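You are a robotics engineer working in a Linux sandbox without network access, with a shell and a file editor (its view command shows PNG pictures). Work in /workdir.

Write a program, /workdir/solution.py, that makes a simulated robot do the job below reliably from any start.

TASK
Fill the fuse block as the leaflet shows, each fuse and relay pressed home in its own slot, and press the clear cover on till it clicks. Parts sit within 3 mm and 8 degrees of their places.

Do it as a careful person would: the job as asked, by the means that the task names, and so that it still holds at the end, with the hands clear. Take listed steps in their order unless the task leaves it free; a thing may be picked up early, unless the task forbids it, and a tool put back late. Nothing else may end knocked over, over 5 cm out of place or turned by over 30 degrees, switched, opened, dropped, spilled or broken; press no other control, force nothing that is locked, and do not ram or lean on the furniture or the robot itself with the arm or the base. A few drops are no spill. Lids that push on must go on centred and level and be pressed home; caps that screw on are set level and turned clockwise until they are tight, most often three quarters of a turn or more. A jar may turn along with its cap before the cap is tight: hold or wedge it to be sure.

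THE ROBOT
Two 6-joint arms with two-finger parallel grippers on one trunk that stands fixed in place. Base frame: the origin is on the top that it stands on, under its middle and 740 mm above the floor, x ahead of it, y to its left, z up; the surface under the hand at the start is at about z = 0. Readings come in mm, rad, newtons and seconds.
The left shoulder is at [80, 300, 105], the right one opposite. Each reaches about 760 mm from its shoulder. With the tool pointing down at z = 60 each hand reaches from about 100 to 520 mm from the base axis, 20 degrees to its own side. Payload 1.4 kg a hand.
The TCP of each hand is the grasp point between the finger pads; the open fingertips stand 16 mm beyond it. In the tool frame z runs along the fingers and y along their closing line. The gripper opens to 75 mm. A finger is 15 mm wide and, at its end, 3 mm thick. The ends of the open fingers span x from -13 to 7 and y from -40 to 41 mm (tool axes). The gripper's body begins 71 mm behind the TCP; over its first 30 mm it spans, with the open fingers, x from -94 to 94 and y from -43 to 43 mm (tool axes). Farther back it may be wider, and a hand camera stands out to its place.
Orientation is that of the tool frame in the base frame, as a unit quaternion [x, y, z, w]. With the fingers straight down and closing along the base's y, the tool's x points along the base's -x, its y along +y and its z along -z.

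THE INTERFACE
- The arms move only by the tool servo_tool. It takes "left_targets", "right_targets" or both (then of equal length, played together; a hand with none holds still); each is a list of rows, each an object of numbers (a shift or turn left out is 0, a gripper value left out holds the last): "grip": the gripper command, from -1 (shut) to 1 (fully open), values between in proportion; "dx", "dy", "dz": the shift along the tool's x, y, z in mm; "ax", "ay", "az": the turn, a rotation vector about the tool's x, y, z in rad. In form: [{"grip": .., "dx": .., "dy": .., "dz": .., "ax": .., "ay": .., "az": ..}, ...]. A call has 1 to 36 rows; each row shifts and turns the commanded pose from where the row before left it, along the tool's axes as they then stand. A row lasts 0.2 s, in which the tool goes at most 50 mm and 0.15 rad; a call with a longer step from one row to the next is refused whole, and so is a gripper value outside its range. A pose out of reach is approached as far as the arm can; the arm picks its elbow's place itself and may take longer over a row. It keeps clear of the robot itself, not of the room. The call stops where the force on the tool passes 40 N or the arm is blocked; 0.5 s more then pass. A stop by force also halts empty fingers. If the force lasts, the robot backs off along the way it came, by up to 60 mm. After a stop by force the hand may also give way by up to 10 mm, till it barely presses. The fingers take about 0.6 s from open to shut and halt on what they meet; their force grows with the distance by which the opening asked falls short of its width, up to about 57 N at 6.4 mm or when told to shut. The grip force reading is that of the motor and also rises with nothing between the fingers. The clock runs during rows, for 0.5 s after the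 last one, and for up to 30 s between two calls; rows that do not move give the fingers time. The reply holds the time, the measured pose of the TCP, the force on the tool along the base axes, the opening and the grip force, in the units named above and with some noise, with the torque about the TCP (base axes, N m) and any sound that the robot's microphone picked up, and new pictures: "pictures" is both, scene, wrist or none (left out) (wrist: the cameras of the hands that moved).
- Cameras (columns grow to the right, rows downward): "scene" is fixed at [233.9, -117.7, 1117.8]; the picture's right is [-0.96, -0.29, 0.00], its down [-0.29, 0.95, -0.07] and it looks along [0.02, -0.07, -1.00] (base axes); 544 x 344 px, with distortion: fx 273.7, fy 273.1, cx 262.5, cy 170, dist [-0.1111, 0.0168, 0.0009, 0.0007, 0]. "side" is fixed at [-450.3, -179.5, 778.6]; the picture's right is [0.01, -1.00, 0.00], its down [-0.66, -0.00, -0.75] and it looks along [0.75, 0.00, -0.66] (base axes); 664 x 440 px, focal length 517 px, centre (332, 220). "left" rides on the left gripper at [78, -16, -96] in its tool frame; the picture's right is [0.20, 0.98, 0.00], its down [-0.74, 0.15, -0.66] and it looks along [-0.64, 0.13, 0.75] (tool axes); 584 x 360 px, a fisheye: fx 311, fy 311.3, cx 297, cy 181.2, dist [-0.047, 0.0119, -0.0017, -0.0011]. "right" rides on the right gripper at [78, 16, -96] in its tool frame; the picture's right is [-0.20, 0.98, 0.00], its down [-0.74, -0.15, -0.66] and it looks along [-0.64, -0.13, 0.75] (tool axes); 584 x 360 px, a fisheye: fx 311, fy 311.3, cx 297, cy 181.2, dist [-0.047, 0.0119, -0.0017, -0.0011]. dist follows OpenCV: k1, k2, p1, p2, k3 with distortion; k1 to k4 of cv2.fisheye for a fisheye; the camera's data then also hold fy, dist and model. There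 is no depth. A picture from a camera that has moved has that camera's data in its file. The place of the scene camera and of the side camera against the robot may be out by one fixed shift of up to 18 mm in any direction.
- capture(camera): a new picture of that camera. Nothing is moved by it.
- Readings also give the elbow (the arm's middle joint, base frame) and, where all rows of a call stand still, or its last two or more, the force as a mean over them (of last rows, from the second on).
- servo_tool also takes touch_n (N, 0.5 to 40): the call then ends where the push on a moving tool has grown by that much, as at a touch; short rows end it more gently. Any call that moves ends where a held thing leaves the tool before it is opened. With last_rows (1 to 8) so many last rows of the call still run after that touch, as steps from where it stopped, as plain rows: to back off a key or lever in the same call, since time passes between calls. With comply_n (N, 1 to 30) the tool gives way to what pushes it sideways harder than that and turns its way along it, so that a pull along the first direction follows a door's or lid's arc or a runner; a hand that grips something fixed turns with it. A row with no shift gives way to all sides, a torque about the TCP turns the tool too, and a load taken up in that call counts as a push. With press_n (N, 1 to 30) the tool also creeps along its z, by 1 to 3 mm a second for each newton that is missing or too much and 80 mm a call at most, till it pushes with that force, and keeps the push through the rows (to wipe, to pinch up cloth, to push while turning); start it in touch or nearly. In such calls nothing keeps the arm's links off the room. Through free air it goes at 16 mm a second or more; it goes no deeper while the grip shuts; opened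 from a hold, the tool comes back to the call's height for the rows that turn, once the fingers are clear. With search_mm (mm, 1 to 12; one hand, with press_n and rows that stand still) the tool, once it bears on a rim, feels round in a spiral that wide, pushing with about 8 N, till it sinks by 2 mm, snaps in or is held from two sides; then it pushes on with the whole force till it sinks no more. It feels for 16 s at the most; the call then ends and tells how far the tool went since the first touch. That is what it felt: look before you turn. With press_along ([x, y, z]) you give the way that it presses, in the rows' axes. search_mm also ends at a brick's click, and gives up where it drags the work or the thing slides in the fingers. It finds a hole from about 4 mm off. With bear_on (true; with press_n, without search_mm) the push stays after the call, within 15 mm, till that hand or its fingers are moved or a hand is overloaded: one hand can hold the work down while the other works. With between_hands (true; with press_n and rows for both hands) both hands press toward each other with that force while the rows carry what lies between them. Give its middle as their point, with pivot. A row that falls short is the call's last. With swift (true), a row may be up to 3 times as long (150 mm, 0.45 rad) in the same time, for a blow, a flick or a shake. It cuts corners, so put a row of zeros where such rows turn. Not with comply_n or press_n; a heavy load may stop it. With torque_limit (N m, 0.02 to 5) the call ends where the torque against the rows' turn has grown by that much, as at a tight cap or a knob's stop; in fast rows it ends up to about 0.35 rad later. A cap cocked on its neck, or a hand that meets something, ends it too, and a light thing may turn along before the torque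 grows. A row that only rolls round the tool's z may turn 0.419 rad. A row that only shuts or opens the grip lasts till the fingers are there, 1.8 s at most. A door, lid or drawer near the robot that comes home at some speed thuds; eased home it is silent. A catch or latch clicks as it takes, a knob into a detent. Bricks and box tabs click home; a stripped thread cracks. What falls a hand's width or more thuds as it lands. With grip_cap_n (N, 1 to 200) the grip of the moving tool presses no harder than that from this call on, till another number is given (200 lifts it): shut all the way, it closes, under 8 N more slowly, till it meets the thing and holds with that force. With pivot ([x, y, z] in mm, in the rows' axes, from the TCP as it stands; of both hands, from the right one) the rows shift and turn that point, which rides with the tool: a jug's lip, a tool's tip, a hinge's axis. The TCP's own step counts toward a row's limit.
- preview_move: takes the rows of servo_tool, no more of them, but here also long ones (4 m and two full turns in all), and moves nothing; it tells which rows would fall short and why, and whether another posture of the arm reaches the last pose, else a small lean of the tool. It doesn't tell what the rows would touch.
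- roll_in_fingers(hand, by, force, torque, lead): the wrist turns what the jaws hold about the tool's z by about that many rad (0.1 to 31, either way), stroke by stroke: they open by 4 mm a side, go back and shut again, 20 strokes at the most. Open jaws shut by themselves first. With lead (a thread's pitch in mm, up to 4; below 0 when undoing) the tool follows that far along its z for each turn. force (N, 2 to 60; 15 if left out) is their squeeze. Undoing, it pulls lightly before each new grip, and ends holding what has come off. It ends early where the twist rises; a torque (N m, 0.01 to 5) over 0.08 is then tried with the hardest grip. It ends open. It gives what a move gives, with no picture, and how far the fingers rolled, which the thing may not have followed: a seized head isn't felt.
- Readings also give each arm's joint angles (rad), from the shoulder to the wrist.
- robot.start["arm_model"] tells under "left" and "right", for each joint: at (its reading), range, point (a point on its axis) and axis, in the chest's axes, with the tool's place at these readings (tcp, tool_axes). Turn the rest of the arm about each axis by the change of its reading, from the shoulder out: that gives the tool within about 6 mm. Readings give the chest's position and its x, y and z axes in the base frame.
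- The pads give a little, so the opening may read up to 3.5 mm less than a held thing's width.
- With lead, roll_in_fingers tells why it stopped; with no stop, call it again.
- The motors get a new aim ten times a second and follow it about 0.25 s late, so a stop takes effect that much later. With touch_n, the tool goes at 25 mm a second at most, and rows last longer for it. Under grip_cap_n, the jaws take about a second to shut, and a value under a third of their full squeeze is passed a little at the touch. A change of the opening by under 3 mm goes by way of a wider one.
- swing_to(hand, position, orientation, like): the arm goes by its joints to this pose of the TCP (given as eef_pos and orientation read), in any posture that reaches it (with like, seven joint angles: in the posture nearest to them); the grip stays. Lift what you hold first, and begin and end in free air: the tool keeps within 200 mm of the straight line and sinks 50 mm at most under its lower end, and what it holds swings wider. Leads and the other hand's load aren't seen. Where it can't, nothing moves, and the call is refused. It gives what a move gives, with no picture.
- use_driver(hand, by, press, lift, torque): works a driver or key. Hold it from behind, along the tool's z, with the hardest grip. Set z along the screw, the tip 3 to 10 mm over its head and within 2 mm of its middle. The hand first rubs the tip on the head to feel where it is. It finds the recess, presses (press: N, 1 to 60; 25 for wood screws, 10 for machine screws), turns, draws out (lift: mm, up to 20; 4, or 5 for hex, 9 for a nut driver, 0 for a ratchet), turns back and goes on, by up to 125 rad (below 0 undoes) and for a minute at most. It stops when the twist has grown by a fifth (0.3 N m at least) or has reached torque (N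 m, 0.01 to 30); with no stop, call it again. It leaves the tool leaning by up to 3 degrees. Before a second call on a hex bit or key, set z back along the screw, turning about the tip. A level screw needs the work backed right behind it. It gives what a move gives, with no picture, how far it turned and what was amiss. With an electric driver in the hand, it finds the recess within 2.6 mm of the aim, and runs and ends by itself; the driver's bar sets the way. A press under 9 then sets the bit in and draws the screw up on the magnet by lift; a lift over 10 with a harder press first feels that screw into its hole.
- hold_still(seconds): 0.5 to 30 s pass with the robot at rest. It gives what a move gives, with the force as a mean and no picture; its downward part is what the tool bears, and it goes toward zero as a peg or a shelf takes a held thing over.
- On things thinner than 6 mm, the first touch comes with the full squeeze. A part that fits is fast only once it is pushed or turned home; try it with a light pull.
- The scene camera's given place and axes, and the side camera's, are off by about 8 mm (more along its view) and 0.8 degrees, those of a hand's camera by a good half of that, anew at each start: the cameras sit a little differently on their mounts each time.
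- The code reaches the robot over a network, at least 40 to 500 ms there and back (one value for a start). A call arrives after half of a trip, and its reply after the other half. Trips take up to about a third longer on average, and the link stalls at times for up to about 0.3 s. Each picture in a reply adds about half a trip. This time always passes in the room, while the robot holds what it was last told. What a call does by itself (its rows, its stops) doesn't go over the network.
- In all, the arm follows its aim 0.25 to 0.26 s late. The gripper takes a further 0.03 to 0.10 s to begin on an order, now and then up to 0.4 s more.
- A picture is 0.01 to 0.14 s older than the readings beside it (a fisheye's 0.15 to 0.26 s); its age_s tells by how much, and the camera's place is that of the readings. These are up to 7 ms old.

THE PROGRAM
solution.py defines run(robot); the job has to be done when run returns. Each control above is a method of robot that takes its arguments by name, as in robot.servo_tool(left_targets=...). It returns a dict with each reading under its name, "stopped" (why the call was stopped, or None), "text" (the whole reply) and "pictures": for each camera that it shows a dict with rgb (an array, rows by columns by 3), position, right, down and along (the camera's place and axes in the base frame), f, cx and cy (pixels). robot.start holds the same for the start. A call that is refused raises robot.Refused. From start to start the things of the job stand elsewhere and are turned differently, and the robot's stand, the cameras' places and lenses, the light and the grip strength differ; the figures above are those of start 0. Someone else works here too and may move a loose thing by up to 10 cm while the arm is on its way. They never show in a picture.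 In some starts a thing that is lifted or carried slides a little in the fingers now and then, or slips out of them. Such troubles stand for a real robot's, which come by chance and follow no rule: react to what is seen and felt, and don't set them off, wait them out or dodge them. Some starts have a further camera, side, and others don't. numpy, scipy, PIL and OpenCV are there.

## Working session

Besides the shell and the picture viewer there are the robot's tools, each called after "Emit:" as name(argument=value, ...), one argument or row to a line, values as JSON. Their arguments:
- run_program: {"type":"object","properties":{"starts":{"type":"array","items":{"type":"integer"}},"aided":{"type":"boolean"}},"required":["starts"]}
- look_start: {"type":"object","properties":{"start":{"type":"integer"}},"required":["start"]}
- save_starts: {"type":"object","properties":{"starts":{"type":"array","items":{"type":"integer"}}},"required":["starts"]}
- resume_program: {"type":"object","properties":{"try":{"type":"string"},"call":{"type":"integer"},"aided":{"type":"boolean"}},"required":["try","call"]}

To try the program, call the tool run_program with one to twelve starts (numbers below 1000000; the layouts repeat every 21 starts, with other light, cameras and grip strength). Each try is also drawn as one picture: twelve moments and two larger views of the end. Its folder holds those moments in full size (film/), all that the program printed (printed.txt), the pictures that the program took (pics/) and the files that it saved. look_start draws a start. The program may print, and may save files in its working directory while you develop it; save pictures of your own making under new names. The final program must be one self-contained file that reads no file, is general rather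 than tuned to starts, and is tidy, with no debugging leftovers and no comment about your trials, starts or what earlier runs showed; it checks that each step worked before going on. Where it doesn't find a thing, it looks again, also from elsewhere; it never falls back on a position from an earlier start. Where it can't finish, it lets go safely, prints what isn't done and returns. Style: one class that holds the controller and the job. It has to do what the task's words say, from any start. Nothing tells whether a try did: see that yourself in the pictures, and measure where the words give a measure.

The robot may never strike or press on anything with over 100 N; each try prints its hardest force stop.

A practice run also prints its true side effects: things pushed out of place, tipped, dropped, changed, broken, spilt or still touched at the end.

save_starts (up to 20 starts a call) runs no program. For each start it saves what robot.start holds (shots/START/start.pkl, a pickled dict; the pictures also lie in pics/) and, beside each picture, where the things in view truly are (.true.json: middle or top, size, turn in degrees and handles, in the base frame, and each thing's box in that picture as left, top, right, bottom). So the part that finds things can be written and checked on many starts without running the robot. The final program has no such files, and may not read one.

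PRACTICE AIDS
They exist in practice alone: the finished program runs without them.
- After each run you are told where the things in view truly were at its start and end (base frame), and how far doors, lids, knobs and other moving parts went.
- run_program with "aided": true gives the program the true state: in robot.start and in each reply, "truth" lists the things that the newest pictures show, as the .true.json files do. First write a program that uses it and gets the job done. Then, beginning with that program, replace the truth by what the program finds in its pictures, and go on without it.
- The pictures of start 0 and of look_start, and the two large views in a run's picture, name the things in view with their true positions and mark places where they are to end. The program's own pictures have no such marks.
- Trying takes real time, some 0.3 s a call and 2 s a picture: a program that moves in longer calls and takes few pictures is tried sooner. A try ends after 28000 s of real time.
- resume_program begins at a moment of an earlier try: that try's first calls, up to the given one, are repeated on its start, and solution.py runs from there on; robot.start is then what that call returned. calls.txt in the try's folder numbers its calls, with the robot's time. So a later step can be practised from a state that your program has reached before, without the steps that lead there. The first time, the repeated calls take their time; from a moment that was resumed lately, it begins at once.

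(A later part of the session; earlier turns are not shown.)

```bash
cd /workdir; cat src/h_hand*
```

```text
    # ---- Taking a part and putting it down ----

    @staticmethod
    def lowest(frame, points):
        return apply(frame, points)[:, 2].min()

    def hover(self, part, move):
        """The tool's pose above a part, from which the hand's camera sees it between the fingers."""
        tool = part.frame @ move.pick
        top = apply(part.frame, part.shape.corners)[:, 2].max()
        return shifted(tool, np.clip(top + 20 - self.lowest(tool, FINGER_END), 35, 45) * (Z - tool[:3, 2] * (0.8, 0.8, 0)))

    def search_near(self, part, view, frame, axis, reach, cost):
        """The pose that suits a view best, of those shifted across an axis and turned about it; each mm has a cost."""
        shape, clues, options = part.shape, [self.clues(view, part, frame)], []
        shifts = grid((2 * reach + 0.5,) * 2, 2).reshape(-1, 3) @ raising(axis)
        for angle in np.arange(-9, 10, 3) * DEG:
            trial = turned(frame, turn(angle * axis @ frame[:3, :3]), shape.middle)
            fills = self.coverage([view], clues, shape.size, np.resize(trial[:3, :3], (len(shifts), 3, 3)),
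                                  apply(frame, shape.middle) + shifts)[2]
            scores = self.search_outline(view, shape, trial, shifts) + 0.4 * fills
            scores -= cost * np.hypot(np.linalg.norm(shifts * (1, 1, 0.4), axis=1), 50 * angle)
            options.append((scores.max(), fills[scores.argmax()], shifted(trial, shifts[scores.argmax()])))
        return max(options, key=lambda option: option[0])[1:]

    def confirm(self, part, view):
        """Corrects a part's place from a view; it stays sure only if it is seen to lie as thought.

        Less is asked of a part that was found in the same place again.
        """
        part.sure, shape = False, part.shape
        grazing = ramp(unit(view.pose[:3, 3] - self.middle(part))[2], 0.7, 0.3)
        fill, start = self.search_near(part, view, part.frame, Z, 9, 0.005)
        lying = self.leaning_prior(shape, part.frame, part.flat, 0.3 + grazing)

        def prior(frame):
            return np.r_[lying(frame), grazing * (apply(frame, shape.middle) - self.middle(part))[:2] / 0.4]

        frame = self.fit_shape([view], shape, start, part.colour, prior, (0,) * 4)[0]
        edges, blade_edges = self.agreement([view], shape, frame)
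        self.trace('confirm', fill, edges, blade_edges, grazing, difference(part.frame, frame) * (1, 1, 1, 57, 57, 57))
        if edges > 0.45 + 0.17 * ramp(fill + blade_edges, 0.55, 0.2) - 0.1 * min(part.failures, 2):
            part.frame, part.sure = frame, True

    def approach(self, part, move):
        """Takes the open hand over a part and makes sure that it still lies there."""
        self.set_opening(move.arm, move.opening)
        self.travel(move.arm, self.posture(move.arm, self.hover(part, move)), still=1)
        self.confirm(part, self.look(move.arm))
        if not part.sure:
            raise Setback("it does not lie as thought")

    def fit_held(self, part, view, doubt, ground=None):
        """Corrects how a part sits in the fingers from a view; ground is the block's pose if the part rests on it."""
        shape, tool = part.shape, self.tool(view.arm, view.joints)
        hold = inverse(tool) @ self.search_near(part, view, tool @ part.hold, tool[:3, 1], 7, 0.03)[1]

        def prior(frame):
            now = inverse(tool) @ frame
            slide = apply(now, shape.middle) - apply(hold, shape.middle)
            gap = self.lowest(inverse(ground) @ frame, part.foot) if ground is not None else 0
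            return np.r_[slide / (doubt, 0.5, doubt), turn_vector(now[:3, :3] @ hold[:3, :3].T) / 0.012, gap / 0.2]

        reaches = (3, 0, 0, 0, 0) if part.colour in HUES else (0,) * 5
        part.hold = inverse(tool) @ self.fit_shape([view], shape, tool @ hold, part.colour, prior, reaches)[0]

    def take(self, part, move):
        """Lowers the open hand around a part, onto its support if the part is thin, and lifts it."""
        arm, shape, tool = move.arm, part.shape, part.frame @ move.pick
        heights = apply(part.frame, shape.corners)[:, 2]
        touches = self.lowest(tool, FINGER_END) < heights.min() + 1.5
        rise = heights.max() + 5 - self.lowest(tool, FINGER_END)
        self.settle(arm, shifted(tool, rise * Z), 1.0 if part.kind == "small" else 1.5)
        self.move_by(arm, -(rise + 3 * touches) * Z, still=1)
        tool = self.tool(arm)
        if touches:
            tool = shifted(tool, (heights.min() - self.lowest(tool, FINGER_END)) * Z)
        self.shut(arm)
        body = np.abs(move.axes[:, 1]) @ shape.size
        if not body - 4 < self.width(arm) < move.width + 1.5:
            self.set_opening(arm, move.opening)
            raise Setback("the fingers did not close on it squarely")
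        found = inverse(tool) @ part.frame
        axes = turn(np.cross(found[:3, :3] @ move.axes[:, 1], Y)) @ found[:3, :3]
        beside = axes[1, 2] * (self.width(arm) + 1.2 - body) / 2
        part.hold = pose(apply(found, shape.middle) * (1, 0, 1) + beside * Y - axes @ shape.middle, axes)
        part.width, part.carried, arm.load = self.width(arm), True, apply(part.hold, shape.corners)
        if move.target.slot and heights.min() > FACE_Z - 3 and part.frame[2, 2] < 0.6:
            part.foot = shape.corners[heights < heights.min() + 1].mean(0, keepdims=True)
            view = self.look(arm)
            self.fit_held(part, view, 2, self.seen_block(view, self.block))
        if self.holder_of(part):
            self.pull_out(part, self.holder_of(part))
        self.rise(arm, 45)
        self.check_hold(arm, part)

    def holder_of(self, part):
        """The holder in which a part's blades stick, or None."""
        points = apply(part.frame, part.shape.corners)
        sunk = (each for each in self.holders if distance_to_solids(points, [solid(each.frame, *each.shape.boxes[0])]).min() < -3)
        return next(sunk, None)

    def fingertip_hold(self, arm, holder, part):
        """The pose in which shut fingertips keep a holder best from tipping as a part is pulled out of it, or None."""
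        solids, size, pull = self.obstacles(part), holder.shape.size, apply(inverse(holder.frame), self.middle(part))
        spots = sorted(grid(size[:2] - 20, 1 / 15).reshape(-1, 3) + size[2] * Z,
                       key=lambda spot: max(((size / 2 + side * pull) / (size / 2 + side * spot))[:2].max() for side in (1, -1)))
        ways = sorted((downward(*angles) for angles in product(np.arange(0, 6.2, 0.35), (-0.6, 0, 0.4), (-0.6, 0, 0.6))), key=slant)
        tools = (pose(apply(holder.frame, spot), axes) @ pose(-TIP) for spot in spots for axes in ways)
        return next((tool for tool in tools if self.opening_for(arm, shifted(tool, 8 * Z), 0, solids, 4)), None)

    def pull_out(self, part, holder):
        """Pulls a part out of a holder while the other hand leans on it, since it is light enough to come along."""
        taker, arm = self.busy, self.other(self.busy)
        self.busy = arm
        tool = self.fingertip_hold(arm, holder, part)
        if tool is not None:
            self.set_opening(arm, 0)
            self.travel(arm, self.posture(arm, shifted(tool, 20 * Z) @ pose(-25 * Z)))
            self.glide(arm, shifted(tool, 8 * Z))
            self.move_by(arm, -10 * Z)
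            start, point = arm.command, apply(tool, TIP)
            self.trace('hold down', apply(inverse(holder.frame), point), slant(tool))
            if not self.push(arm, start, point, [-PRESSES[1] * Z]):
                self.push(arm, start, point, [-PRESSES[0] * Z])
            self.rise(taker, 45)
            self.push(arm, start, point, [0 * Z])
            self.glide(arm, shifted(tool, 20 * Z) @ pose(-25 * Z))
        self.use(taker)

    def check_hold(self, arm, part):
        if abs(self.width(arm) - part.width) > 2:
            raise Setback("it is not between the fingers")

    def let_go(self, part, move):
        """Opens the hand and takes it up from a part."""
        arm = move.arm
        self.set_opening(arm, move.release)
        part.carried, arm.load = False, np.zeros((0, 3))
        self.rise(arm, 45)

    def put_down(self, part, move):
        arm, frame = move.arm, move.target.frame
        tool = frame @ inverse(part.hold)
        self.travel(arm, self.posture(arm, shifted(tool, 40 * Z)))
        self.check_hold(arm, part)
        self.glide(arm, shifted(tool, 6 * Z), lag=True)
        self.move_by(arm, -9 * Z, 2.5, still=1)
        self.check_hold(arm, part)
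        middle = apply(self.tool(arm) @ part.hold, part.shape.middle)
        part.frame = self.resting(part.shape, levelled(frame[:3, :3]), np.r_[middle[:2], self.lowest(frame, part.shape.corners)])
        part.flat = True
        self.let_go(part, move)

    # ---- Pressing a part home ----

    def push(self, arm, start, point, forces):
        """Leans on a point with a series of forces, by aiming the soft joints beyond a posture.

        Gives False, and does nothing, if that is more than the joints can give in this posture.
        """
        local = apply(inverse(self.tool(arm)), point)
        lever = slopes(lambda joints: apply(self.tool(arm, joints), local), arm.joints)
        strains, path = np.array(forces) @ lever / STIFFNESS, []
        if np.abs(strains).max() > 13 * DEG or np.linalg.norm(strains @ lever.T, axis=1).max() > 108:
            return False
        for strain in strains:
            path += self.in_steps(arm, (path or [arm.command])[-1], start + strain, 12)
        self.send(arm, path, still=2)
        return True

    def press(self, arm, start, point, forces):
        """Presses down harder and harder until a catch is heard, and eases off again."""
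        for force in forces:
            if self.latched or not self.push(arm, start, point, [-force * Z]):
                break
            self.trace('press', force, self.latched, self.reply['stopped'], np.array(self.reply[arm.name + '_ft_force']))
        self.push(arm, start, point, [-3 * Z])
        return self.latched

    def insert(self, part, move, forces):
        """Stands a part lightly on its slot and, once it sinks, presses it in with some forces; else tries just beside."""
        arm, slot, block = move.arm, inverse(self.block) @ move.target.frame, self.block
        length, drift, self.latched = BLADE_LENGTHS[part.kind], np.zeros(3), False
        part.foot = part.shape.corners[:, 2].min() * Z[None]

        def tool(shift):
            return block @ shifted(slot, shift + length * Z) @ inverse(part.hold)

        def offset():
            return apply(inverse(block) @ self.tool(arm) @ part.hold, part.foot[0]) - apply(slot, part.foot[0] + length * Z)

        def entering(shift):
            """How likely the part is to go in from a place, for each of the places where its slot may truly be."""
            return ramp(np.linalg.norm((PECKS - shift) * (0.8, 1, 0), axis=-1), 2.0, 0.7)

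        self.travel(arm, self.posture(arm, tool(30 * Z)), still=1)
        self.check_hold(arm, part)
        view = self.look(arm)
        block = self.seen_block(view, block)
        self.fit_held(part, view, 0.5)
        chances = (1.5 + (PECKS ** 2).sum(1)) ** -2
        for _ in range(10):
            aim = PECKS[(entering(PECKS[:, None]) @ chances).argmax()]
            self.settle(arm, tool(aim - drift + 3 * Z), 1.0, 2)
            self.move_by(arm, -6.5 * Z, 1.5, still=1)
            self.check_hold(arm, part)
            view = self.look(arm)
            block = self.seen_block(view, block)
            if slant(self.tool(arm)) < 25 * DEG and part.kind in ("small", "maxi"):
                self.fit_held(part, view, 2, block)
            level, off = offset()[2], (offset() - aim) * (1, 1, 0)
            drift += 0.4 * off
            self.note(part, np.r_[aim[:2], off[:2], level, getattr(view, 'patches', 0)])
            if level < -4 or entering(offset()) @ chances > 0.3 * entering(aim) @ chances:
                point = apply(self.tool(arm) @ part.hold, part.foot[0])
                start = self.posture(arm, shifted(self.tool(arm, arm.command), -block[:3, :3] @ off))
                self.push(arm, start, point, [1.5 * side * way - 2 * Z for way in block[:3, 1::-1].T for side in (1, -1)] + [-2 * Z])
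                if not self.press(arm, start, point, PRESSES[:1]):
                    view = self.look(arm)
                    block = self.seen_block(view, block)
                    self.note(part, np.r_[offset(), getattr(view, 'patches', 0)])
                if self.latched or offset()[2] < min(level - 1.5, -2) or offset()[2] < -4:
                    self.press(arm, start, point, forces)
                    part.frame, part.flat = shifted(move.target.frame, length / 2 * Z), True
                    return self.let_go(part, move)
                chances *= 1 - 0.85 * entering(offset())
            self.move_by(arm, (length + 5) * Z)
        raise Setback("it does not go into its slot")

    def press_from_above(self, part):
        """Presses a part that stands in its slot home with the fingertips."""
        arm, top = self.worker, apply(part.frame, part.shape.size[2] * Z)
        yaws = heading(self.block[:, 0]) + np.arange(4) * np.pi / 2
        tools = [pose(top, downward(yaw, pitch)) @ pose(-TIP) for pitch in np.arange(0, 40, 10) * DEG for yaw in yaws]
        tools = [tool for tool in tools if all(self.joints_for(arm, shifted(tool, up * Z), 0.1) is not None for up in (-10, 40))]
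        if not tools:
            raise Setback("it is out of reach")
        tool = min(tools, key=lambda tool: 4 * slant(tool) + abs(self.posture(arm, tool)[5]))
        self.set_opening(arm, 0)
        self.travel(arm, self.posture(arm, shifted(tool, 30 * Z)))
        self.settle(arm, shifted(tool, 5 * Z), 1.5, 2)
        self.move_by(arm, -9 * Z, 2.5)
        self.press(arm, arm.command, top, PRESSES)
        self.rise(arm, 40)
```

```bash
cd /workdir; cat src/y_job*; cat src/g_plan*
```

```text
    # ---- The job ----

    def draw_in(self, arm):
        """Shuts a hand and draws it straight in toward its shoulder, out of any nook that it starts in."""
        self.set_opening(arm, 0)
        outward = (self.tool(arm, arm.command)[:3, 3] - arm.base) * (1, 1, 0)
        self.move_by(arm, -unit(outward) * np.clip(np.linalg.norm(outward) - 210, 0, 120), 20)

    def use(self, arm):
        """Gives the table to one arm, with the other one parked; an arm is calibrated when it is first used."""
        if arm is not self.busy:
            self.travel(self.busy, self.busy.parked)
            self.busy = arm
        if not arm.calibrated:
            self.calibrate(arm)

    def get_bearings(self):
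        """Finds the block and the leaflet, and calibrates the arm that is nearer to the block."""
        view = self.make_view(self.reply["pictures"]["scene"])
        _, self.block = self.search_block(view, np.array([300.0, 0]), 480, np.arange(0, 360, 5) * DEG)
        self.balance(view, self.block)
        self.leaflet = self.find_leaflet([view], self.block @ pose((0, 270, -FACE_Z)),
                                         [((500, 340), 8, range(-24, 25, 2)), ((24, 24), 4, range(-2, 3))])
        behind = inverse(self.block) @ self.leaflet
        self.worker, self.helper = sorted(self.arms, key=lambda arm: np.linalg.norm(self.block[:3, 3] - arm.base))
        self.busy = self.helper
        self.draw_in(self.helper)
        self.use(self.worker)
        self.leaflet = self.block @ behind
        self.learn_labels(self.worker.sightings)
        for view in self.worker.sightings:
            view.pose = self.camera(self.worker, view.joints)
            self.mask_gripper(view)

    def choose_part(self, slot, last):
        """The loose part that is best for a slot; with none known, or one in doubt, the arms look over the table in turn."""
        for arm in (self.worker, self.helper, self.worker, None):
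            parts = [part for part in self.parts + [self.cover] if part and part.kind == slot.kind and not part.home]
            best = min((part for part in parts if part.colour == slot.colour), default=None,
                       key=lambda part: (part.failures // 3, not part.sure, part is not last, -round(part.frame[2, 2])))
            if arm is None or best and (best.sure or best.failures % 3 < 2):
                return best
            for part in parts:
                part.sure = False
            self.use(arm)
            self.survey([])

    def loose_near(self, place, reach, part):
        """The loose parts within reach of a place, apart from one, the nearest first."""
        others = [other for other in self.parts + [self.cover] if other and other is not part and not other.home]
        gaps = [distance_to_solids(place[None], [solid(other.frame, *each) for each in other.shape.boxes])[0] for other in others]
        return [others[index] for index in np.argsort(gaps) if gaps[index] < reach]

    def choose_move(self, part, slot):
        """The part to move next and its move: one that lies on the slot, the one given, or a neighbour in its way."""
        on_slot = self.loose_near(apply(self.block, slot.place[:3, 3]), part.shape.size[0] / 2 + 3, part)
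        for chosen in on_slot + [part] + self.loose_near(self.middle(part), 70, part):
            move = self.plan(chosen, slot if chosen is part else None)
            if move and not move.arm.calibrated:
                self.use(move.arm)
                return self.choose_move(part, slot)
            if move:
                return chosen, move
        part.sure = False
        raise Setback("no hand can take it")

    def make_move(self, part, move, slot):
        """Takes a part and puts it down, or stands it in a slot; in its own slot it is pressed home."""
        if self.holder_of(part):
            self.use(self.other(move.arm))
        self.use(move.arm)
        self.approach(part, move)
        part.sure = False
        self.take(part, move)
        if not move.target.slot:
            known = move.arm is self.worker and move.pick is move.grip and part.flat and part.colour in HUES
            self.put_down(part, move)
            part.sure = known and abs(part.frame[2, 1]) > 0.999
            return
        if move.target.slot is not slot:
            self.insert(part, move, ())
            return
        self.insert(part, move, PRESSES[1:])
        if not self.latched:
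            self.press_from_above(part)
        if not self.latched:
            raise Setback("it does not click home")
        part.frame, part.home, part.sure = move.target.frame, True, True
        slot.part, self.shyness = part, 0

    def recover(self, part, move):
        """Frees the hand after a setback; what it still holds goes back to where it came from."""
        arm, part.sure, part.width = move.arm, False, self.width(move.arm)
        self.use(arm)
        if self.tool(arm)[2, 3] < FACE_Z + 45:
            self.rise(arm, 40)
        if part.carried and part.width > 2.5:
            try:
                self.put_down(part, Record(arm=arm, target=Record(frame=move.source), release=move.opening))
            except Setback:
                pass
        if part.carried:
            frame = self.tool(arm) @ part.hold
            part.frame = shifted(frame, -self.height_above_support(part, frame) * Z)
            self.let_go(part, move)

    def work_on(self, slot, last):
        """Makes one move toward filling a slot; gives the part that it was made with."""
        part = move = None
        try:
            part = self.choose_part(slot, last)
            if part is None:
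                slot.tries = MOST_TRIES
                raise Setback("it is nowhere to be seen")
            part, move = self.choose_move(part, slot)
            self.make_move(part, move, slot)
        except Setback as setback:
            print("%s %s: %s" % (slot.colour, slot.kind, setback))
            if part:
                part.failures += 1
            if move:
                self.recover(part, move)
        if part and not part.sure:
            self.find_again(part)
        return part

    def check_slots(self):
        """Looks at the block from above; a part whose top does not show in its slot is lost."""
        slots = self.slots[:-1]
        tops = [apply(slot.part.frame, grid(slot.part.shape.size[:2] * 0.6, 1).reshape(-1, 3) + slot.part.shape.size[2] * Z)
                for slot in slots]
        view = self.look_at([self.block[:3, 3]], (190, 240), lambda trial: (
            self.shows(trial, np.array([top.mean(0) for top in tops])).min() * unit(trial.pose[:3, 3] - self.block[:3, 3])[2] ** 4))
        for slot, top in zip(slots, tops) if view else ():
            pixels = project(view, top)
            shown = sample(view.colours.min(-1), pixels) > 75
            if slot.colour in HUES:
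                shown = sample(cv2.dilate(self.paint(view, slot.colour), np.ones((9, 9))), pixels) > 0.3
            self.trace('check', shown.mean(), sample(view.free, pixels).min())
            if sample(view.free, pixels).min() > 0.5 and shown.mean() < 0.15:
                self.parts = [part for part in self.parts if part is not slot.part]
                slot.part = None

    def fill_block(self):
        """Goes through the leaflet's steps in order; within a step, the slots nearest to the arm come first."""
        last = None
        while True:
            empty = [slot for slot in self.slots if not slot.part]
            step = [slot for slot in empty if slot.kind == empty[0].kind and slot.tries < MOST_TRIES]
            if not step:
                return
            slot = min(step, key=lambda slot: (slot.tries // 6, self.distance_to_slot(slot)))
            slot.tries += 1
            try:
                last = self.work_on(slot, last)
                if slot.kind != "cover" and all(each.part for each in self.slots[:-1]):
                    self.check_slots()
            except Setback as setback:
                print(setback)

    def run(self):
        try:
            self.get_bearings()
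            self.survey(list(self.worker.sightings))
            if len(self.parts) < len(PLAN):
                self.survey([])
            self.fill_block()
            self.travel(self.busy, self.busy.parked)
        except Setback as setback:
            print("Stopped:", setback)
        missing = ["%s %s" % (slot.colour, slot.kind) for slot in self.slots if not slot.part]
        print("Not done: " + ", ".join(missing) if missing else "All parts are home and the cover is on.")


def run(robot):
    FuseBlockJob(robot).run()
    # ---- Planning how to hold a part and where to take it ----

    def fixtures(self):
        """The frames and boxes of the block and the holders: what a part may lie on."""
        boxes = [box((*PLATE_SIZE, PLATE_Z), -FACE_Z * Z), box((*BODY_SIZE, LEDGE_Z), -FACE_Z * Z),
                 box((*FACE_SIZE, FACE_Z), -FACE_Z * Z), box((130, 30, 18), (0, 66, -31))]
        boxes += [box((14, 14, 17), (x, y, -FACE_Z)) for x in (-117, 117) for y in (-60, 60)]
        return [(self.block, each) for each in boxes] + [(each.frame, each.shape.boxes[0]) for each in self.holders]

    def obstacles(self, part, margin=2.0):
        """The solids that the hand must miss when it takes a part, widened a little for what is not known."""
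        solids = [solid(pose(), (-2000, -2000, -100), (2000, 2000, 0))] + self.backdrop()
        solids += [solid(frame, low - margin * (X + Y), high + margin * (X + Y)) for frame, (low, high) in self.fixtures()]
        for other in self.parts + [self.cover] * bool(self.cover):
            low, high = other.shape.corners.min(0), other.shape.corners.max(0)
            if other is part:
                solids += [solid(part.frame, *part.shape.boxes[1])] * (part is self.cover)
            elif other is self.cover:
                solids += [solid(other.frame, low - 2 - 2 * margin, high + 2 + 2 * margin) for low, high in other.shape.boxes]
            elif other.sure:
                solids.append(solid(other.frame, low - margin, high + margin))
            else:
                reach = np.linalg.norm(other.shape.size) / 2 + 3
                middle = apply(other.frame, other.shape.middle)
                solids.append(solid(pose(middle), (-reach, -reach, -middle[2]), (reach, reach, np.ptp(other.shape.corners[:, 2]) - middle[2])))
        return solids

    @staticmethod
    def resting(shape, axes, place):
        """The pose of a part that rests with the given axes, its body's middle above a place."""
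        return pose(place - axes @ shape.middle * (1, 1, 0) - (shape.corners @ axes[2]).min() * Z, axes)

    @staticmethod
    def ways_to_hold(frame):
        """Tool axes in a part's frame, with the jaws on two opposite faces and the fingers coming from above."""
        for axis, sign in product(range(3), (1, -1)):
            closing, first = sign * np.eye(3)[axis], np.roll(np.eye(3)[axis], 1)
            for angle in np.arange(0, 360, 5) * DEG if abs(frame[2, axis]) < 0.6 else ():
                along = np.cos(angle) * first + np.sin(angle) * np.roll(first, 1)
                if frame[2, :3] @ along < -0.3:
                    yield np.stack([np.cross(closing, along), closing, along], 1)

    @staticmethod
    def grip(part, axes, frames):
        """The tool's pose in a part's frame: deep on the body, but above what the part rests on in each frame."""
        shape = part.shape
        place = shape.middle - axes @ (TIP - (5 + shape.size[2] / 9) * Z) - abs(axes[2, 1]) * BLADE_LENGTHS[part.kind] / 2 * Z
        tips = FINGER_END @ axes.T
        for frame in frames:
            up = frame[2, :3]
            floor = (shape.corners[:8] @ up).min() + (1.5 + shape.size[2] / 12) * (up[2] > 0.9)
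            place = place + up * max(0.0, floor - ((tips + place) @ up).min())
        return pose(place, axes)

    def opening_for(self, arm, tool, width, solids, spare=0.0):
        """The widest useful opening with which the hand is clear at a pose and can rise from it, or None."""
        joints = self.joints_for(arm, tool, 0.04 + spare / 40)
        if joints is None or self.joints_for(arm, shifted(tool, 45 * Z)) is None:
            return None
        near = [each for each in solids if np.linalg.norm(np.maximum(np.abs(apply(each[0], tool[:3, 3])) - each[1], 0)) < 330]
        for play in (14, 10, 7, 5):
            hand = self.hand_points(arm, min(width + play + spare, FULL_OPENING))
            gaps = self.gaps(arm, joints, near, hand)
            needed = np.full(len(gaps), 4.0 + spare)
            needed[:len(hand)] = np.linalg.norm((hand - TIP) * (1, 0, 1), axis=1) * (0.035 + spare / 100) - 0.8
            if (gaps > needed).all():
                return min(width + play, FULL_OPENING)
            if (gaps - needed).min() < -5 - play / 2:
                break
        return None

    def strain(self, arm, tool, spare):
        """How awkward a pose of the tool is for an arm; endless if it is out of reach."""
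        joints = self.joints_for(arm, tool, 0.04 + spare / 40)
        return np.inf if joints is None else 4 * slant(tool) ** 2 + 0.03 * joints[5] ** 4 + 0.3 * max(0, 1 - joints[2])

    def square_grips(self, part, frame, target):
        """The grips that lie square on a part, for taking it from a pose to a target.

        One for a slot leaves the blades free, and has the camera high over a part that lies, to judge its place well.
        """
        most = 72 if not target.slot else 27 if part is self.cover else 57
        for axes in self.ways_to_hold(frame):
            axis = int(np.abs(axes[:, 1]).argmax())
            unfit = target.slot and (axis == 2 or frame[2, 2] < 0.6 and frame[2, :3] @ axes[:, 0] < -0.35)
            if slant(target.frame[:3, :3] @ axes) < most * DEG and not unfit:
                grip = self.grip(part, axes, (frame, target.frame))
                width = part.shape.size[axis] + (axis == 2) * BLADE_LENGTHS[part.kind]
                yield Record(axes=axes, grip=grip, pick=grip, width=width, span=width,
                             cost={"cover": (1, 0, 9), "relay": (0, 0, 3)}.get(part.kind, (0, 1, 3))[axis])

    def askew_grips(self, part, frame, target):
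        """Grips for tight places, off a part's middle and askew, so that the part only squares up as the jaws shut."""
        squares, size = list(self.square_grips(part, frame, target)), part.shape.size
        for index in self.random.integers(len(squares), size=4000) if squares else ():
            square, off = squares[index], self.random.uniform(-1, 1, 4) * self.random.uniform(0.3, 1)
            shift = (0.5 * off[0] * np.abs(square.axes[:, 0]) @ size, 0, -size.min() * off[1] ** 2)
            pick = turned(square.grip @ pose(shift), turn(0.4 * (off[2] * X + off[3] * Z)), TIP)
            pads = apply(pick, TIP - 2.5 * Z + np.outer((-0.5, 0.5), square.width * Y)) - part.shape.middle
            if (np.abs(pads) * (1 - np.abs(square.axes[:, 1])) < size / 2).all():
                span = 2 * np.abs(apply(inverse(pick), part.shape.corners[:8 if part is self.cover else None])[:, 1]).max()
                yield Record(**dict(vars(square), pick=pick, span=span, cost=square.cost + 5 * off @ off))

    def feasible(self, arm, frame, grips, solids, spare=0.0, most=30):
        """The easiest of the grips with which a hand can take a part from a pose."""
        grips, chosen = [Record(**vars(grip)) for grip in grips], []
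        for grip in grips:
            grip.arm, grip.source, grip.cost = arm, frame, grip.cost + self.strain(arm, frame @ grip.pick, spare)
        for grip in sorted(grips, key=lambda grip: grip.cost):
            if len(chosen) < most and grip.cost < np.inf:
                grip.opening = self.opening_for(arm, frame @ grip.pick, grip.span, solids, spare)
                chosen += [grip] * bool(grip.opening)
        return chosen

    def find_move(self, grips, targets, solids, spare=0.0):
        """The easiest move that takes a part with one of the grips to one of the targets, or None."""
        options = [(grip.cost + self.strain(grip.arm, target.frame @ grip.grip, spare), grip, target)
                   for grip in grips for target in targets]
        for cost, grip, target in sorted(options, key=lambda option: option[0])[:60]:
            release = cost < np.inf and self.opening_for(grip.arm, target.frame @ grip.grip, grip.width, solids, spare)
            if release:
                return Record(**dict(vars(grip), cost=cost, target=target, release=release))
        return None

    def free_places(self, part, solids):
        """Places where a part can be put down in the working arm's reach: on the block's face, then on the mat."""
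        reach = min(np.linalg.norm(np.ptp(part.shape.corners, axis=0)), LID[1]) / 2 + 12
        face = apply(self.block, [(x, 33, 0) for x in (0, -35, 35, -70, 70)] if part.kind in ("small", "maxi") else np.zeros((0, 3)))
        mat = apply(self.block, grid((900, 600), 1 / 30).reshape(-1, 3)) * (1, 1, 0)
        local, out = apply(inverse(self.block), mat)[:, :2], np.linalg.norm((mat - self.worker.base)[:, :2], axis=1)
        inside = (local > BENCH_LOW + 60 + reach).all(1) & (local < BENCH_HIGH - 60 - reach).all(1)
        mat = mat[inside & (out > 165 + reach) & (out < 375 + reach) & (mat[:, 0] > 65 + reach) & (np.hypot(*mat.T[:2]) > 115 + reach)]
        room = np.minimum(distance_to_solids(mat + 5 * Z, solids[1:]), 85 + reach)
        mat = mat[np.argsort(-room)][:(room > reach).sum()]
        chosen = list(face[distance_to_solids(face + (reach + 1) * Z, solids) > reach - 1])
        for place in mat:
            if all(np.linalg.norm(place - other) > 50 for other in chosen) and len(chosen) < 16:
                chosen.append(place)
        return chosen

    def seats(self, slot):
        """The targets that a slot offers: only a relay has a wrong way round."""
        return [Record(frame=self.block @ slot.place @ pose(axes=turn(Z * flip)), slot=slot)
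                for flip in ((0,) if slot.kind == "relay" else (0, np.pi))]

    def move_onward(self, part, frame, slot, places, solids, spare=0.0):
        """The working arm's move that brings a part from a pose into its slot, or else turns it the right way up."""
        if frame[2, 2] > 0.6 or frame[2, 2] > -0.6 and part.kind != "relay":
            groups = [self.seats(slot)]
        else:
            # It is let go short of a quarter turn, and tips the rest of the way by itself.
            ups = [Y - 0.4 * Z, -Y - 0.4 * Z] if frame[2, 2] < -0.6 else [Z + 0.17 * frame[2, :3]]
            groups = [[Record(frame=self.resting(part.shape, turn(Z * yaw) @ raising(up), place), slot=None)
                       for place in places if place[2] < 1
                       for yaw in heading(place - self.worker.base) + np.arange(8) * np.pi / 4] for up in ups]
        for targets in filter(None, groups):
            grips = self.feasible(self.worker, frame, self.square_grips(part, frame, targets[0]), solids, spare)
            move = self.find_move(grips, targets, solids, spare)
            if move:
                return move
        return None

    def move_aside(self, part, slot, places, solids):
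        """A move that lays a part flat in a free place, if possible in one from which it can go onward; or None."""
        level = levelled(part.frame[:3, :3])
        for (ways, margin), arm in product(((self.square_grips, 2), (self.askew_grips, 1.5), (self.askew_grips, 0.5)),
                                           (self.worker, self.helper)):
            grips = self.feasible(arm, part.frame, ways(part, part.frame, Record(frame=pose(axes=level), slot=None)),
                                  self.obstacles(part, margin), most=15)
            fallback = None
            for place in places if grips else ():
                moves = []
                for yaw in np.arange(0, 360, 15) * DEG:
                    stage = Record(frame=self.resting(part.shape, turn(Z * yaw) @ level, place), slot=None)
                    clear = place[2] > 1 or distance_to_solids(apply(stage.frame, part.shape.points), solids[1:]).min() > 8
                    first = clear and self.find_move(grips, [stage], solids)
                    onward = first and slot and self.move_onward(part, stage.frame, slot, places, solids, 4)
                    if onward:
                        moves.append((first.cost + onward.cost, yaw, first))
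                    elif first and (fallback is None or first.cost < fallback.cost):
                        fallback = first
                if moves:
                    return min(moves)[2]
            if fallback:
                return fallback
        return None

    def slots_for(self, part, slot, solids):
        """The slots that a part may be taken to: its own, or for a fuse also an empty one in which to take a new grip.

        A fuse that lies goes in with the hand leaning, for which there may be no room beside the arm's post.
        """
        if part.colour not in HUES:
            return [slot]
        others = [other for other in self.slots if other.kind == slot.kind and not other.part and other is not slot]
        slots = [slot] + sorted(others, key=lambda other: -self.distance_to_slot(other))
        if part.frame[2, 2] > 0.6:
            return slots
        lying = pose(axes=turn(X * np.pi / 2))
        for each in slots:
            for seat in self.seats(each):
                for grip in self.square_grips(part, lying, seat):
                    tool = seat.frame @ grip.grip
                    if slant(tool) > 48 * DEG and self.opening_for(self.worker, tool, grip.width, solids, 4):
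                        return [each]
        return [slot]

    def distance_to_slot(self, slot):
        return np.linalg.norm(apply(self.block, slot.place[:3, 3]) - self.worker.base)

    def plan(self, part, slot):
        """The next move for a part: onward if that can be done, or else aside; None if no hand can take it."""
        solids = self.obstacles(part)
        places, slots = self.free_places(part, solids), self.slots_for(part, slot, solids) if slot else [None]
        moves = (self.move_onward(part, part.frame, each, places, solids) for each in slots if each)
        return next(filter(None, moves), None) or self.move_aside(part, slots[0], places, solids)
```

```bash
cd /workdir; cat src/b_motion*; sed -n 1,140p src/a_head.py
```

```text
class FuseBlockJob:
    """The controller of both arms, and the job that they do."""

    def __init__(self, robot):
        self.robot = robot
        self.reply = robot.start
        self.random = np.random.default_rng(0)
        self.arms = [self.make_arm(name, sign) for name, sign in (("right", 1), ("left", -1))]
        self.worker = self.helper = self.busy = None
        self.block = self.leaflet = self.cover = None
        self.holders, self.parts, self.latched, self.shyness = [], [], False, 0
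        self.slots = [Record(kind=kind, colour=colour, place=pose((x, y, 0)), part=None, tries=0) for kind, colour, x, y in PLAN]
        self.slots.append(Record(kind="cover", colour="black", place=pose((LEDGE_Z + LID[2] - FACE_Z) * Z), part=None, tries=0))
        self.face, self.face_patches = self.draw_face()

    # ---- The arms' state ----

    def make_arm(self, name, sign):
        model = self.reply["arm_model"][name]
        base = np.array([*np.round(model["point"][0][:2], -1), round(self.reply["chest position"][2])])
        arm = Record(name=name, sign=sign, base=base, stand=pose(base), offsets=np.zeros(6), mount_error=np.zeros(6),
                     stand_error=np.zeros(5), lag=USUAL_LAG.copy(), opening=FULL_OPENING, load=np.zeros((0, 3)),
                     sightings=[], calibrated=False, adrift=False, parked=np.array([-sign * 1.95, -0.4, 1.7, 1.3, 0, 0]))
        arm.command, arm.joints = self.read_joints(arm), self.read_joints(arm)
        arm.mount = inverse(self.nominal(arm, arm.command)) @ self.make_view(self.reply["pictures"][name]).pose
        return arm

    def read_joints(self, arm):
        """The joint readings, with both arms counted alike and sharpened by the finer reading of the TCP."""
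        read = self.reply[arm.name + "_joint angles"]
        joints = np.array([arm.sign * read[0], read[1], read[3], read[4],
                           arm.sign * (read[5] - np.pi / 2), arm.sign * read[6]])
        lever = slopes(lambda values: self.nominal(arm, values)[:3, 3], joints)
        missing = self.reply[arm.name + "_eef_pos"] - self.nominal(arm, joints)[:3, 3]
        return joints + lever.T @ np.linalg.solve(lever @ lever.T + 1e4 * np.eye(3), missing)

    def take_reply(self, arm, reply, path=()):
        """Notes where the joints are now; the first one trails its motor on the side that it came from."""
        self.reply = reply
        for sound in re.findall(r"\w+", " ".join(re.findall(r"heard:(.*)", reply["text"]))):
            self.latched = LATCH_SOUNDS.get(sound, self.latched)
        read, swing = self.read_joints(arm), arm.joints[0]
        for angle in [joints[0] for joints in path if abs(joints[0] - read[0]) > 0.015] + [read[0]]:
            swing = np.clip(swing, angle - BACKLASH, angle + BACKLASH)
        arm.joints = np.r_[swing, read[1:]]

    @staticmethod
    def nominal(arm, joints):
        """The pose of the tool as the robot itself reckons it."""
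        return chain(pose(arm.base), joints)[-1]

    @staticmethod
    def frames(arm, joints):
        return chain(arm.stand, joints + arm.offsets + sag(joints))

    def tool(self, arm, joints=None):
        """The true pose of the tool."""
        return self.frames(arm, arm.joints if joints is None else joints)[-1]

    def camera(self, arm, joints=None):
        return self.tool(arm, joints) @ arm.mount @ nudge(arm.mount_error)

    @staticmethod
    def joints_for(arm, tool, spare=0.04):
        """The joint readings at which the tool truly has a pose, or None if it is out of reach."""
        joints = solve_joints(arm.stand, tool)
        if joints is None:
            return None
        joints = joints - arm.offsets
        joints = joints - sag(joints)
        inside = (joints > LOWER + spare).all() and (joints < UPPER - spare).all() and joints[2] > 0.33 + 8 * min(spare, 0.04)
        return joints if inside else None

    def posture(self, arm, tool):
        joints = self.joints_for(arm, tool, 0.0)
        if joints is None:
            raise Setback("a pose is out of reach")
        return joints

    def other(self, arm):
        return self.arms[arm is self.arms[0]]

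    def width(self, arm):
        return self.reply[arm.name + "_width"]

    # ---- Keeping clear ----

    @staticmethod
    def hand_points(arm, opening):
        """Points on the outside of the gripper and its camera, in the tool frame."""
        finger = FINGER + opening / 2 * Y
        body = [(x, y, z) for x in np.linspace(-92, 8, 5) for y in np.linspace(-43, 43, 7) for z in (-68, -95)]
        stalk = np.linspace((-10, 0, -105), arm.mount[:3, 3], 5)
        housing = apply(arm.mount, corners((-13, -13, -22), (13, 13, 3)))
        return np.vstack([finger, finger * (1, -1, 1), body, stalk, housing])

    @staticmethod
    def link_balls(frames):
        """Balls that hold the arm's links, from the elbow to the gripper's motor: middles and radii."""
        forearm = apply(frames[2], np.linspace((-60, 0, 0), (-60, 0, 245), 6))
        wrist = np.vstack([frames[3][:3, 3], apply(frames[3], [(-45, 0, 74), (0, 0, 74)]),
                           apply(frames[5], [(0, 0, 30), (0, 0, 60)])])
        return np.vstack([forearm, wrist]), np.r_[np.full(6, 42), 42, 38, 38, 32, 32]

    def gaps(self, arm, joints, solids, hand):
        """How far each point of the arm stays from the solids and from the rest of the robot."""
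        frames = self.frames(arm, joints)
        balls, radii = self.link_balls(frames)
        points = np.vstack([apply(frames[-1], hand), balls])
        radii = np.r_[np.zeros(len(hand)), radii]
        gaps = np.minimum(distance_to_rod(points, 0 * Z, 1200 * Z) - 40, distance_to_rod(points, 0 * Z, 60 * Z) - 52)
        for other in self.arms:
            post = distance_to_rod(points, other.base * (1, 1, 0), other.base) - 57
            if other is arm:
                post = np.minimum(post, distance_to_rod(points, frames[1][:3, 3], frames[2][:3, 3]) - 38)
                post[len(hand):len(hand) + 7] = np.inf
            else:
                theirs = self.frames(other, other.command if arm is self.busy else other.parked)
                spine = [frame[:3, 3] for frame in theirs[1:4]] + [apply(theirs[-1], (0, 0, -50))]
                for start, end, radius in zip(spine, spine[1:], (50, 80, 115)):
                    post = np.minimum(post, distance_to_rod(points, start, end) - radius)
            gaps = np.minimum(gaps, post)
        return np.minimum(gaps - self.shyness, distance_to_solids(points, solids)) - radii

    def room(self, arm, joints, solids, hand):
        return self.gaps(arm, joints, solids, hand).min()

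    def furniture(self):
        """The solids that the arm passes over on its way, taken tall enough for any part on them."""
        solids = [solid(pose(), (-2000, -2000, -100), (2000, 2000, 40 if self.cover else 60))]
        solids.append(solid(self.block, (-100, -65, -FACE_Z), (100, 65, 30)))
        if self.cover and not self.cover.carried:
            solids.append(solid(self.cover.frame, (-105, -70, -LID[2]), (105, 70, 20)))
        return solids + self.backdrop()

    def backdrop(self):
        """The solids of the leaflet and of the wall behind it."""
        board = self.leaflet @ pose(axes=turn(-X * LEAN))
        return [solid(board, (-220, -2, -10), (220, 175, 305)),
                solid(self.block, (-2000, BENCH_HIGH[1], -100), (2000, 900, 2000))]

    # ---- Moving ----

    def send(self, arm, path, still=0, **options):
        """Plays joint readings as rows of the tool, in as many calls as it takes; False if it was stopped."""
        frames = [self.nominal(arm, joints) for joints in [arm.command] + list(path)]
        rows = [dict(zip(("dx", "dy", "dz", "ax", "ay", "az"), map(float, difference(a, b))))
                for a, b in zip(frames, frames[1:])] + [{"dx": 0.0} for _ in range(still)]
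        rows[0]["grip"] = 2 * arm.opening / FULL_OPENING - 1
        pictures = options.pop("pictures", "none")
        for first in range(0, len(rows), 36):
            last = first + 36 >= len(rows)
            reply = self.robot.servo_tool(**{arm.name + "_targets": rows[first:first + 36]},
                                          pictures=pictures if last else "none", **options)
            self.take_reply(arm, reply, path[first:first + 36])
            if reply["stopped"]:
                arm.command, arm.adrift = arm.joints, True
                return False
            short = re.search(r"out of reach.*?row (\d+)", reply["text"])
            if short and len(path):
                # The robot keeps clear of itself by more than was thought, and has dropped the remaining rows.
                row = min(first + int(short[1]), len(path))
                arm.command, arm.adrift = np.mean([arm.command, *path][row - 1:row + 1], 0), True
                self.shyness = min(self.shyness + 6, 24)
                return False
        if len(path):
            arm.command = path[-1]
        return True

    def in_steps(self, arm, start, goal, stride=30.0, twist=0.13):
        """The joint readings on the straight way between two postures, a row apart."""
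        count = 1
        while True:
            path = np.linspace(start, goal, count + 1)
            frames = [self.nominal(arm, joints) for joints in path]
            steps = np.array([difference(a, b) for a, b in zip(frames, frames[1:])])
            excess = max(np.linalg.norm(steps[:, :3], axis=1).max() / stride,
                         np.linalg.norm(steps[:, 3:], axis=1).max() / twist)
            if excess <= 1:
                return list(path[1:])
            count = int(count * excess) + 1

    def way_out(self, arm, joints, solids, hand, margin):
        """Postures that lead away from all that is near, until the arm is a margin clear; None if it is hemmed in."""
        def crowding(values):
            return np.log(np.exp(-self.gaps(arm, values, solids, hand) / 6).sum(keepdims=True))

        stops = [joints]
        while self.room(arm, stops[-1], solids, hand) < margin:
            if len(stops) > 20:
                return None
            step = -0.05 * unit(slopes(crowding, stops[-1], 0.01)[0] * (1, 1, 1, 1, 0.5, 0.5))
            stops.append(np.clip(stops[-1] + step, LOWER + 0.02, UPPER - 0.02))
        return stops

    def route(self, arm, goal, margin):
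        """Postures that lead to the goal in free air, or None: straight, over a rise, or along random trees."""
        solids = self.furniture()
        hand = np.vstack([self.hand_points(arm, max(arm.opening, self.width(arm))), arm.load])
        first, last = (self.way_out(arm, joints, solids, hand, margin + 4) for joints in (arm.command, goal))
        if first is None or last is None:
            return None

        def free(start, end):
            between = self.random.permutation(np.linspace(start, end, 2 + int(np.abs(end - start).max() / 0.04)))
            return all(self.room(arm, joints, solids, hand) >= margin for joints in between)

        def raised(joints):
            return np.clip(joints + (0, -0.14, 0, 0.04, 0, 0), LOWER + 0.05, UPPER - 0.05)

        start, end = first.pop(), last.pop()
        for stops in ([start, end], [start, raised((start + end) / 2), end], [start, raised(start), raised(end), end]):
            if all(free(a, b) for a, b in zip(stops, stops[1:])):
                return first + stops + last[::-1]
        trees = ([[start]], [[end]])
        for attempt in range(600):
            tree, other = trees[attempt % 2], trees[1 - attempt % 2]
            aim = self.random.uniform((-2.4, -1.0, 0.6, 0.2, -0.9, -1.9), (2.4, 0.8, 2.5, 1.5, 0.9, 1.9))
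            branch = min(tree, key=lambda stops: np.linalg.norm((stops[-1] - aim)[:5]))
            new = branch[-1] + unit(aim - branch[-1]) * self.random.uniform(0.15, 0.7)
            if not (LOWER < new).all() or not (new < UPPER).all() or not free(branch[-1], new):
                continue
            tree.append(branch + [new])
            meeting = min(other, key=lambda stops: np.linalg.norm((stops[-1] - new)[:5]))
            if free(new, meeting[-1]):
                stops = (tree[-1] + meeting[::-1])[::1 - 2 * (attempt % 2)]
                first.append(stops.pop(0))
                while stops:
                    stops = stops[next((i for i in range(len(stops) - 1, 0, -1) if free(first[-1], stops[i])), 0):]
                    first.append(stops.pop(0))
                return first + last[::-1]
        return None

    def restate_command(self, arm):
        """Sets the commanded pose anew, since a stop leaves it unknown by some millimetres."""
        tool = self.nominal(arm, arm.command)
        try:
            self.take_reply(arm, self.robot.swing_to(
                hand=arm.name, position=tool[:3, 3].tolist(), orientation=Rotation.from_matrix(tool[:3, :3]).as_quat().tolist(),
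                like=[float(angle) for angle in self.reply[arm.name + "_joint angles"]]))
            arm.adrift = False
        except self.robot.Refused:
            pass

    def travel(self, arm, goal, **options):
        """Takes the arm through free air to a posture."""
        if arm.adrift:
            self.restate_command(arm)
        stops = self.route(arm, goal, 35) or self.route(arm, goal, 20) or self.route(arm, goal, 8)
        if stops is None:
            raise Setback("there is no clear way")
        path = [joints for a, b in zip(stops, stops[1:]) for joints in self.in_steps(arm, a, b)]
        if not self.send(arm, path, **options):
            raise Setback("the arm was stopped on its way")

    def glide(self, arm, goal, stride=15.0, lag=False, **options):
        """Takes the tool in a straight line to a pose, aiming off by its lag if asked; False if it was stopped."""
        start = self.tool(arm, arm.command)
        step = difference(start, self.tool(arm, self.posture(arm, goal) + arm.lag) if lag else goal)
        count = int(max(np.linalg.norm(step[:3]) / stride, np.linalg.norm(step[3:]) / 0.1)) + 1
        return self.send(arm, [self.posture(arm, start @ nudge(step * (i + 1) / count)) for i in range(count)], **options)

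    def move_by(self, arm, shift, stride=4.0, **options):
        """Shifts the commanded pose in a straight line; False if the arm was stopped."""
        return self.glide(arm, shifted(self.tool(arm, arm.command), shift), stride, **options)

    def rise(self, arm, height):
        """Takes the tool straight up, by as much of a height as is within reach."""
        tool = self.tool(arm, arm.command)
        for share in (1, 0.7, 0.4):
            if self.joints_for(arm, shifted(tool, share * height * Z), 0) is not None:
                self.move_by(arm, share * height * Z, 10)
                return

    def set_opening(self, arm, opening, **options):
        arm.opening = float(np.clip(opening, 0, FULL_OPENING))
        self.send(arm, [], still=2, **options)

    def shut(self, arm):
        """Shuts a hand in one go, which leaves a standing fuse no time to topple."""
        arm.opening = 0.0
        self.take_reply(arm, self.robot.servo_tool(**{arm.name + "_targets": [{"grip": -1.0}] * 2}))

    def settle(self, arm, goal, tolerance, tries=3):
        """Brings the tool to a pose by the same short way down, again and again, aiming off by what it missed."""
        target, near, above = (self.posture(arm, shifted(goal, height * Z)) for height in (0, 7, 14))
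        for attempt in range(tries):
            path = self.in_steps(arm, arm.command, near + arm.lag, 15) if attempt else []
            path += self.in_steps(arm, (path or [arm.command])[-1], above + SIDEWAYS + arm.lag, 15)
            path += list(np.array([(above + SIDEWAYS + near) / 2, near, (near + target) / 2, target]) + arm.lag)
            if not self.send(arm, path, still=1):
                raise Setback("the arm was stopped on its way")
            miss = apply(self.tool(arm), TIP) - apply(goal, TIP)
            self.trace('miss', miss)
            if np.linalg.norm(miss * (1, 1, 0.5)) < tolerance * (1 + 0.3 * attempt):
                return
            arm.lag = np.clip(arm.lag + (0.8 if attempt == 0 else 0.5) * (target - arm.joints), -0.04, 0.04)
        if np.linalg.norm(miss) > 7:
            arm.lag, arm.adrift = USUAL_LAG.copy(), True
            raise Setback("the hand does not get to its place")

"""Fills the fuse block as its leaflet shows and presses the clear cover on.

Lengths are in mm and angles in rad; a pose is a 4 x 4 matrix in the base frame.
"""
import re
from itertools import product
from types import SimpleNamespace as Record

import cv2
import numpy as np
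from scipy.optimize import least_squares
from scipy.spatial.transform import Rotation

DEG = np.pi / 180
X, Y, Z = np.eye(3)

# The arms: joint ranges and link lengths.
LOWER = np.array([-2.5, -1.535, 0.035, -1.535, -1.535, -2.059])
UPPER = np.array([2.5, 2.059, 3.054, 1.535, 1.535, 2.059])
LINKS = np.array([[0, 0, 0], [20, 0, 0], [0, 0, 264], [-60, 0, 245], [0, 0, 74], [0, 0, 0]], float)
AXES = (2, 1, 1, 1, 0, 2)
WRIST_TO_TCP = np.array([44, 0, 166.3])
BACKLASH = 0.13 * DEG
SIDEWAYS = np.array([1.2, 0, 0, 0, 1.2, 1.2]) * DEG
STIFFNESS = np.array([80e3, 80e3, 80e3, 10e3, 10e3, 10e3])  # N mm per rad
USUAL_LAG = np.array([-0.4, -0.15, 0.35, -0.2, -0.3, -0.4]) * DEG

# The gripper, in the tool frame.
FULL_OPENING = 75.0
TIP = np.array([1.0, 0, 16])
FINGER_PROFILE = (  # z, x of the back edge, thickness; the front edge is straight
    (16, -4, 3), (10, -8, 4), (4, -13, 5), (-6, -22, 7), (-16, -32, 11), (-26, -43, 15), (-36, -54, 19),
    (-48, -75, 23), (-56, -98, 25), (-70, -98, 25))
FINGER_FRONT, FINGER_WIDTH = 6.5, 15

# The block, in a frame on the middle of its face: x along the rows, y toward the relays.
FACE_Z, LEDGE_Z, PLATE_Z = 44.0, 32.0, 10.0
FACE_SIZE, BODY_SIZE, PLATE_SIZE = (189, 118), (198, 128), (260, 148)
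BENCH_LOW, BENCH_HIGH = np.array([-650, -370]), np.array([650, 400])  # a wall stands at its far edge
SEARCH_SIZE, BENCH_SIZE, CELL = (1080, 560), (1260, 720), 3
LEAFLET_SIZE, LEAN = (420, 297), 27 * DEG
PLAN = (  # the leaflet's steps in order: kind, colour and place of each part
    ("small", "red", -70, -41), ("small", "blue", -35, -41), ("small", "yellow", 0, -41),
    ("small", "blue", 35, -41), ("small", "red", 70, -41),
    ("maxi", "green", -58, -10), ("maxi", "orange", 0, -10), ("maxi", "green", 58, -10),
    ("relay", "white", -58, 35), ("relay", "grey", 0, 35), ("relay", "grey", 58, 35))
SOCKETS = {  # printed pad, and its slots as x, y, width, depth
    "small": ((23.4, 9.6), ((-4.67, 0, 5.8, 1.4), (4.67, 0, 5.8, 1.4))),
    "maxi": ((33.2, 13.3), ((-8.2, 0, 8.5, 1.4), (8.2, 0, 8.5, 1.4))),
    "relay": ((32, 32), ((0, 8.5, 6.7, 1.4), (0, -8.35, 1.4, 6.7), (-8.4, 0, 1.4, 6.7), (8.4, 0, 1.4, 6.7)))}
MAP_SCALE, MAP_SIZE = 3, (220, 150)
MAT = np.array([81.0, 115, 93])

# The parts, in a frame under the middle of the body: x along the width, z toward the top.
# The cover's handle counts as its body.
BODIES = {"small": (19.1, 5.1, 12.4), "maxi": (29.2, 8.9, 21.6), "relay": (27.4, 27.4, 26.4), "cover": (58.6, 13.2, 17.4)}
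BLADE_LENGTHS = {"small": 6.6, "maxi": 12.7, "relay": 11.3, "cover": 12}
LID = (197, 127, 48)
STRIPE = np.linspace((-9, -10.5, 26.7), (9, -10.5, 26.7), 10)
PRESSES = (12, 20, 28, 36)
LATCH_SOUNDS = {"snap": True, "click": True, "pop": False}
MOST_TRIES = 12
HOLDERS = ((200, 92, 18), (200, 56, 18))
HUES = {"red": 2, "orange": 23, "yellow": 46, "green": 136, "blue": 219}


def turn(vector):
    """The rotation matrix of a rotation vector."""
    return cv2.Rodrigues(np.asarray(vector, float))[0]


def turn_vector(matrix):
    return Rotation.from_matrix(matrix[:3, :3]).as_rotvec()


def pose(place=(0, 0, 0), axes=None):
    result = np.eye(4)
    result[:3, 3] = place
    if axes is not None:
        result[:3, :3] = axes
    return result


def nudge(values):
    """The pose of a shift and a rotation vector."""
    return pose(values[:3], turn(values[3:6]))


def difference(a, b):
    """Shift and rotation vector that lead from pose a to pose b, in the axes of a."""
    step = inverse(a) @ b
    return np.r_[step[:3, 3], turn_vector(step)]


def inverse(frame):
    return pose(-frame[:3, 3] @ frame[:3, :3], frame[:3, :3].T)


def apply(frame, points):
    return np.asarray(points, float) @ frame[:3, :3].T + frame[:3, 3]


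def shifted(frame, shift):
    return pose(frame[:3, 3] + shift, frame[:3, :3])


def turned(frame, axes, middle):
    """A frame turned in its own axes about one of its points."""
    return frame @ pose(middle - axes @ middle, axes)


def unit(vector):
    return vector / np.maximum(np.linalg.norm(vector, axis=-1, keepdims=True), 1e-9)


def heading(vector):
    return np.arctan2(vector[1], vector[0])


def raising(up):
    """The least rotation that makes a direction point up."""
    return turn(unit(np.cross(up, Z)) * np.arccos(np.clip(unit(up)[2], -1, 1)))


def levelled(axes):
    """The nearest axes with which a box lies flat on a face."""
    up = axes[:, np.abs(axes[2]).argmax()]
    return raising(up * np.sign(up[2])) @ axes


def downward(yaw, pitch=0.0, roll=0.0):
    """Tool axes with the fingers down, the camera looking along yaw and the tips pitched that way."""
    return turn(Z * yaw) @ turn(-Y * pitch) @ turn(X * roll) @ np.diag([-1.0, 1, -1])


def chain(stand, joints):
    """The frames of the six joints and of the tool."""
    frames, place, axes = [], stand[:3, 3], stand[:3, :3]
    for link, axis, angle in zip(LINKS, AXES, joints):
        place = place + axes @ link
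```

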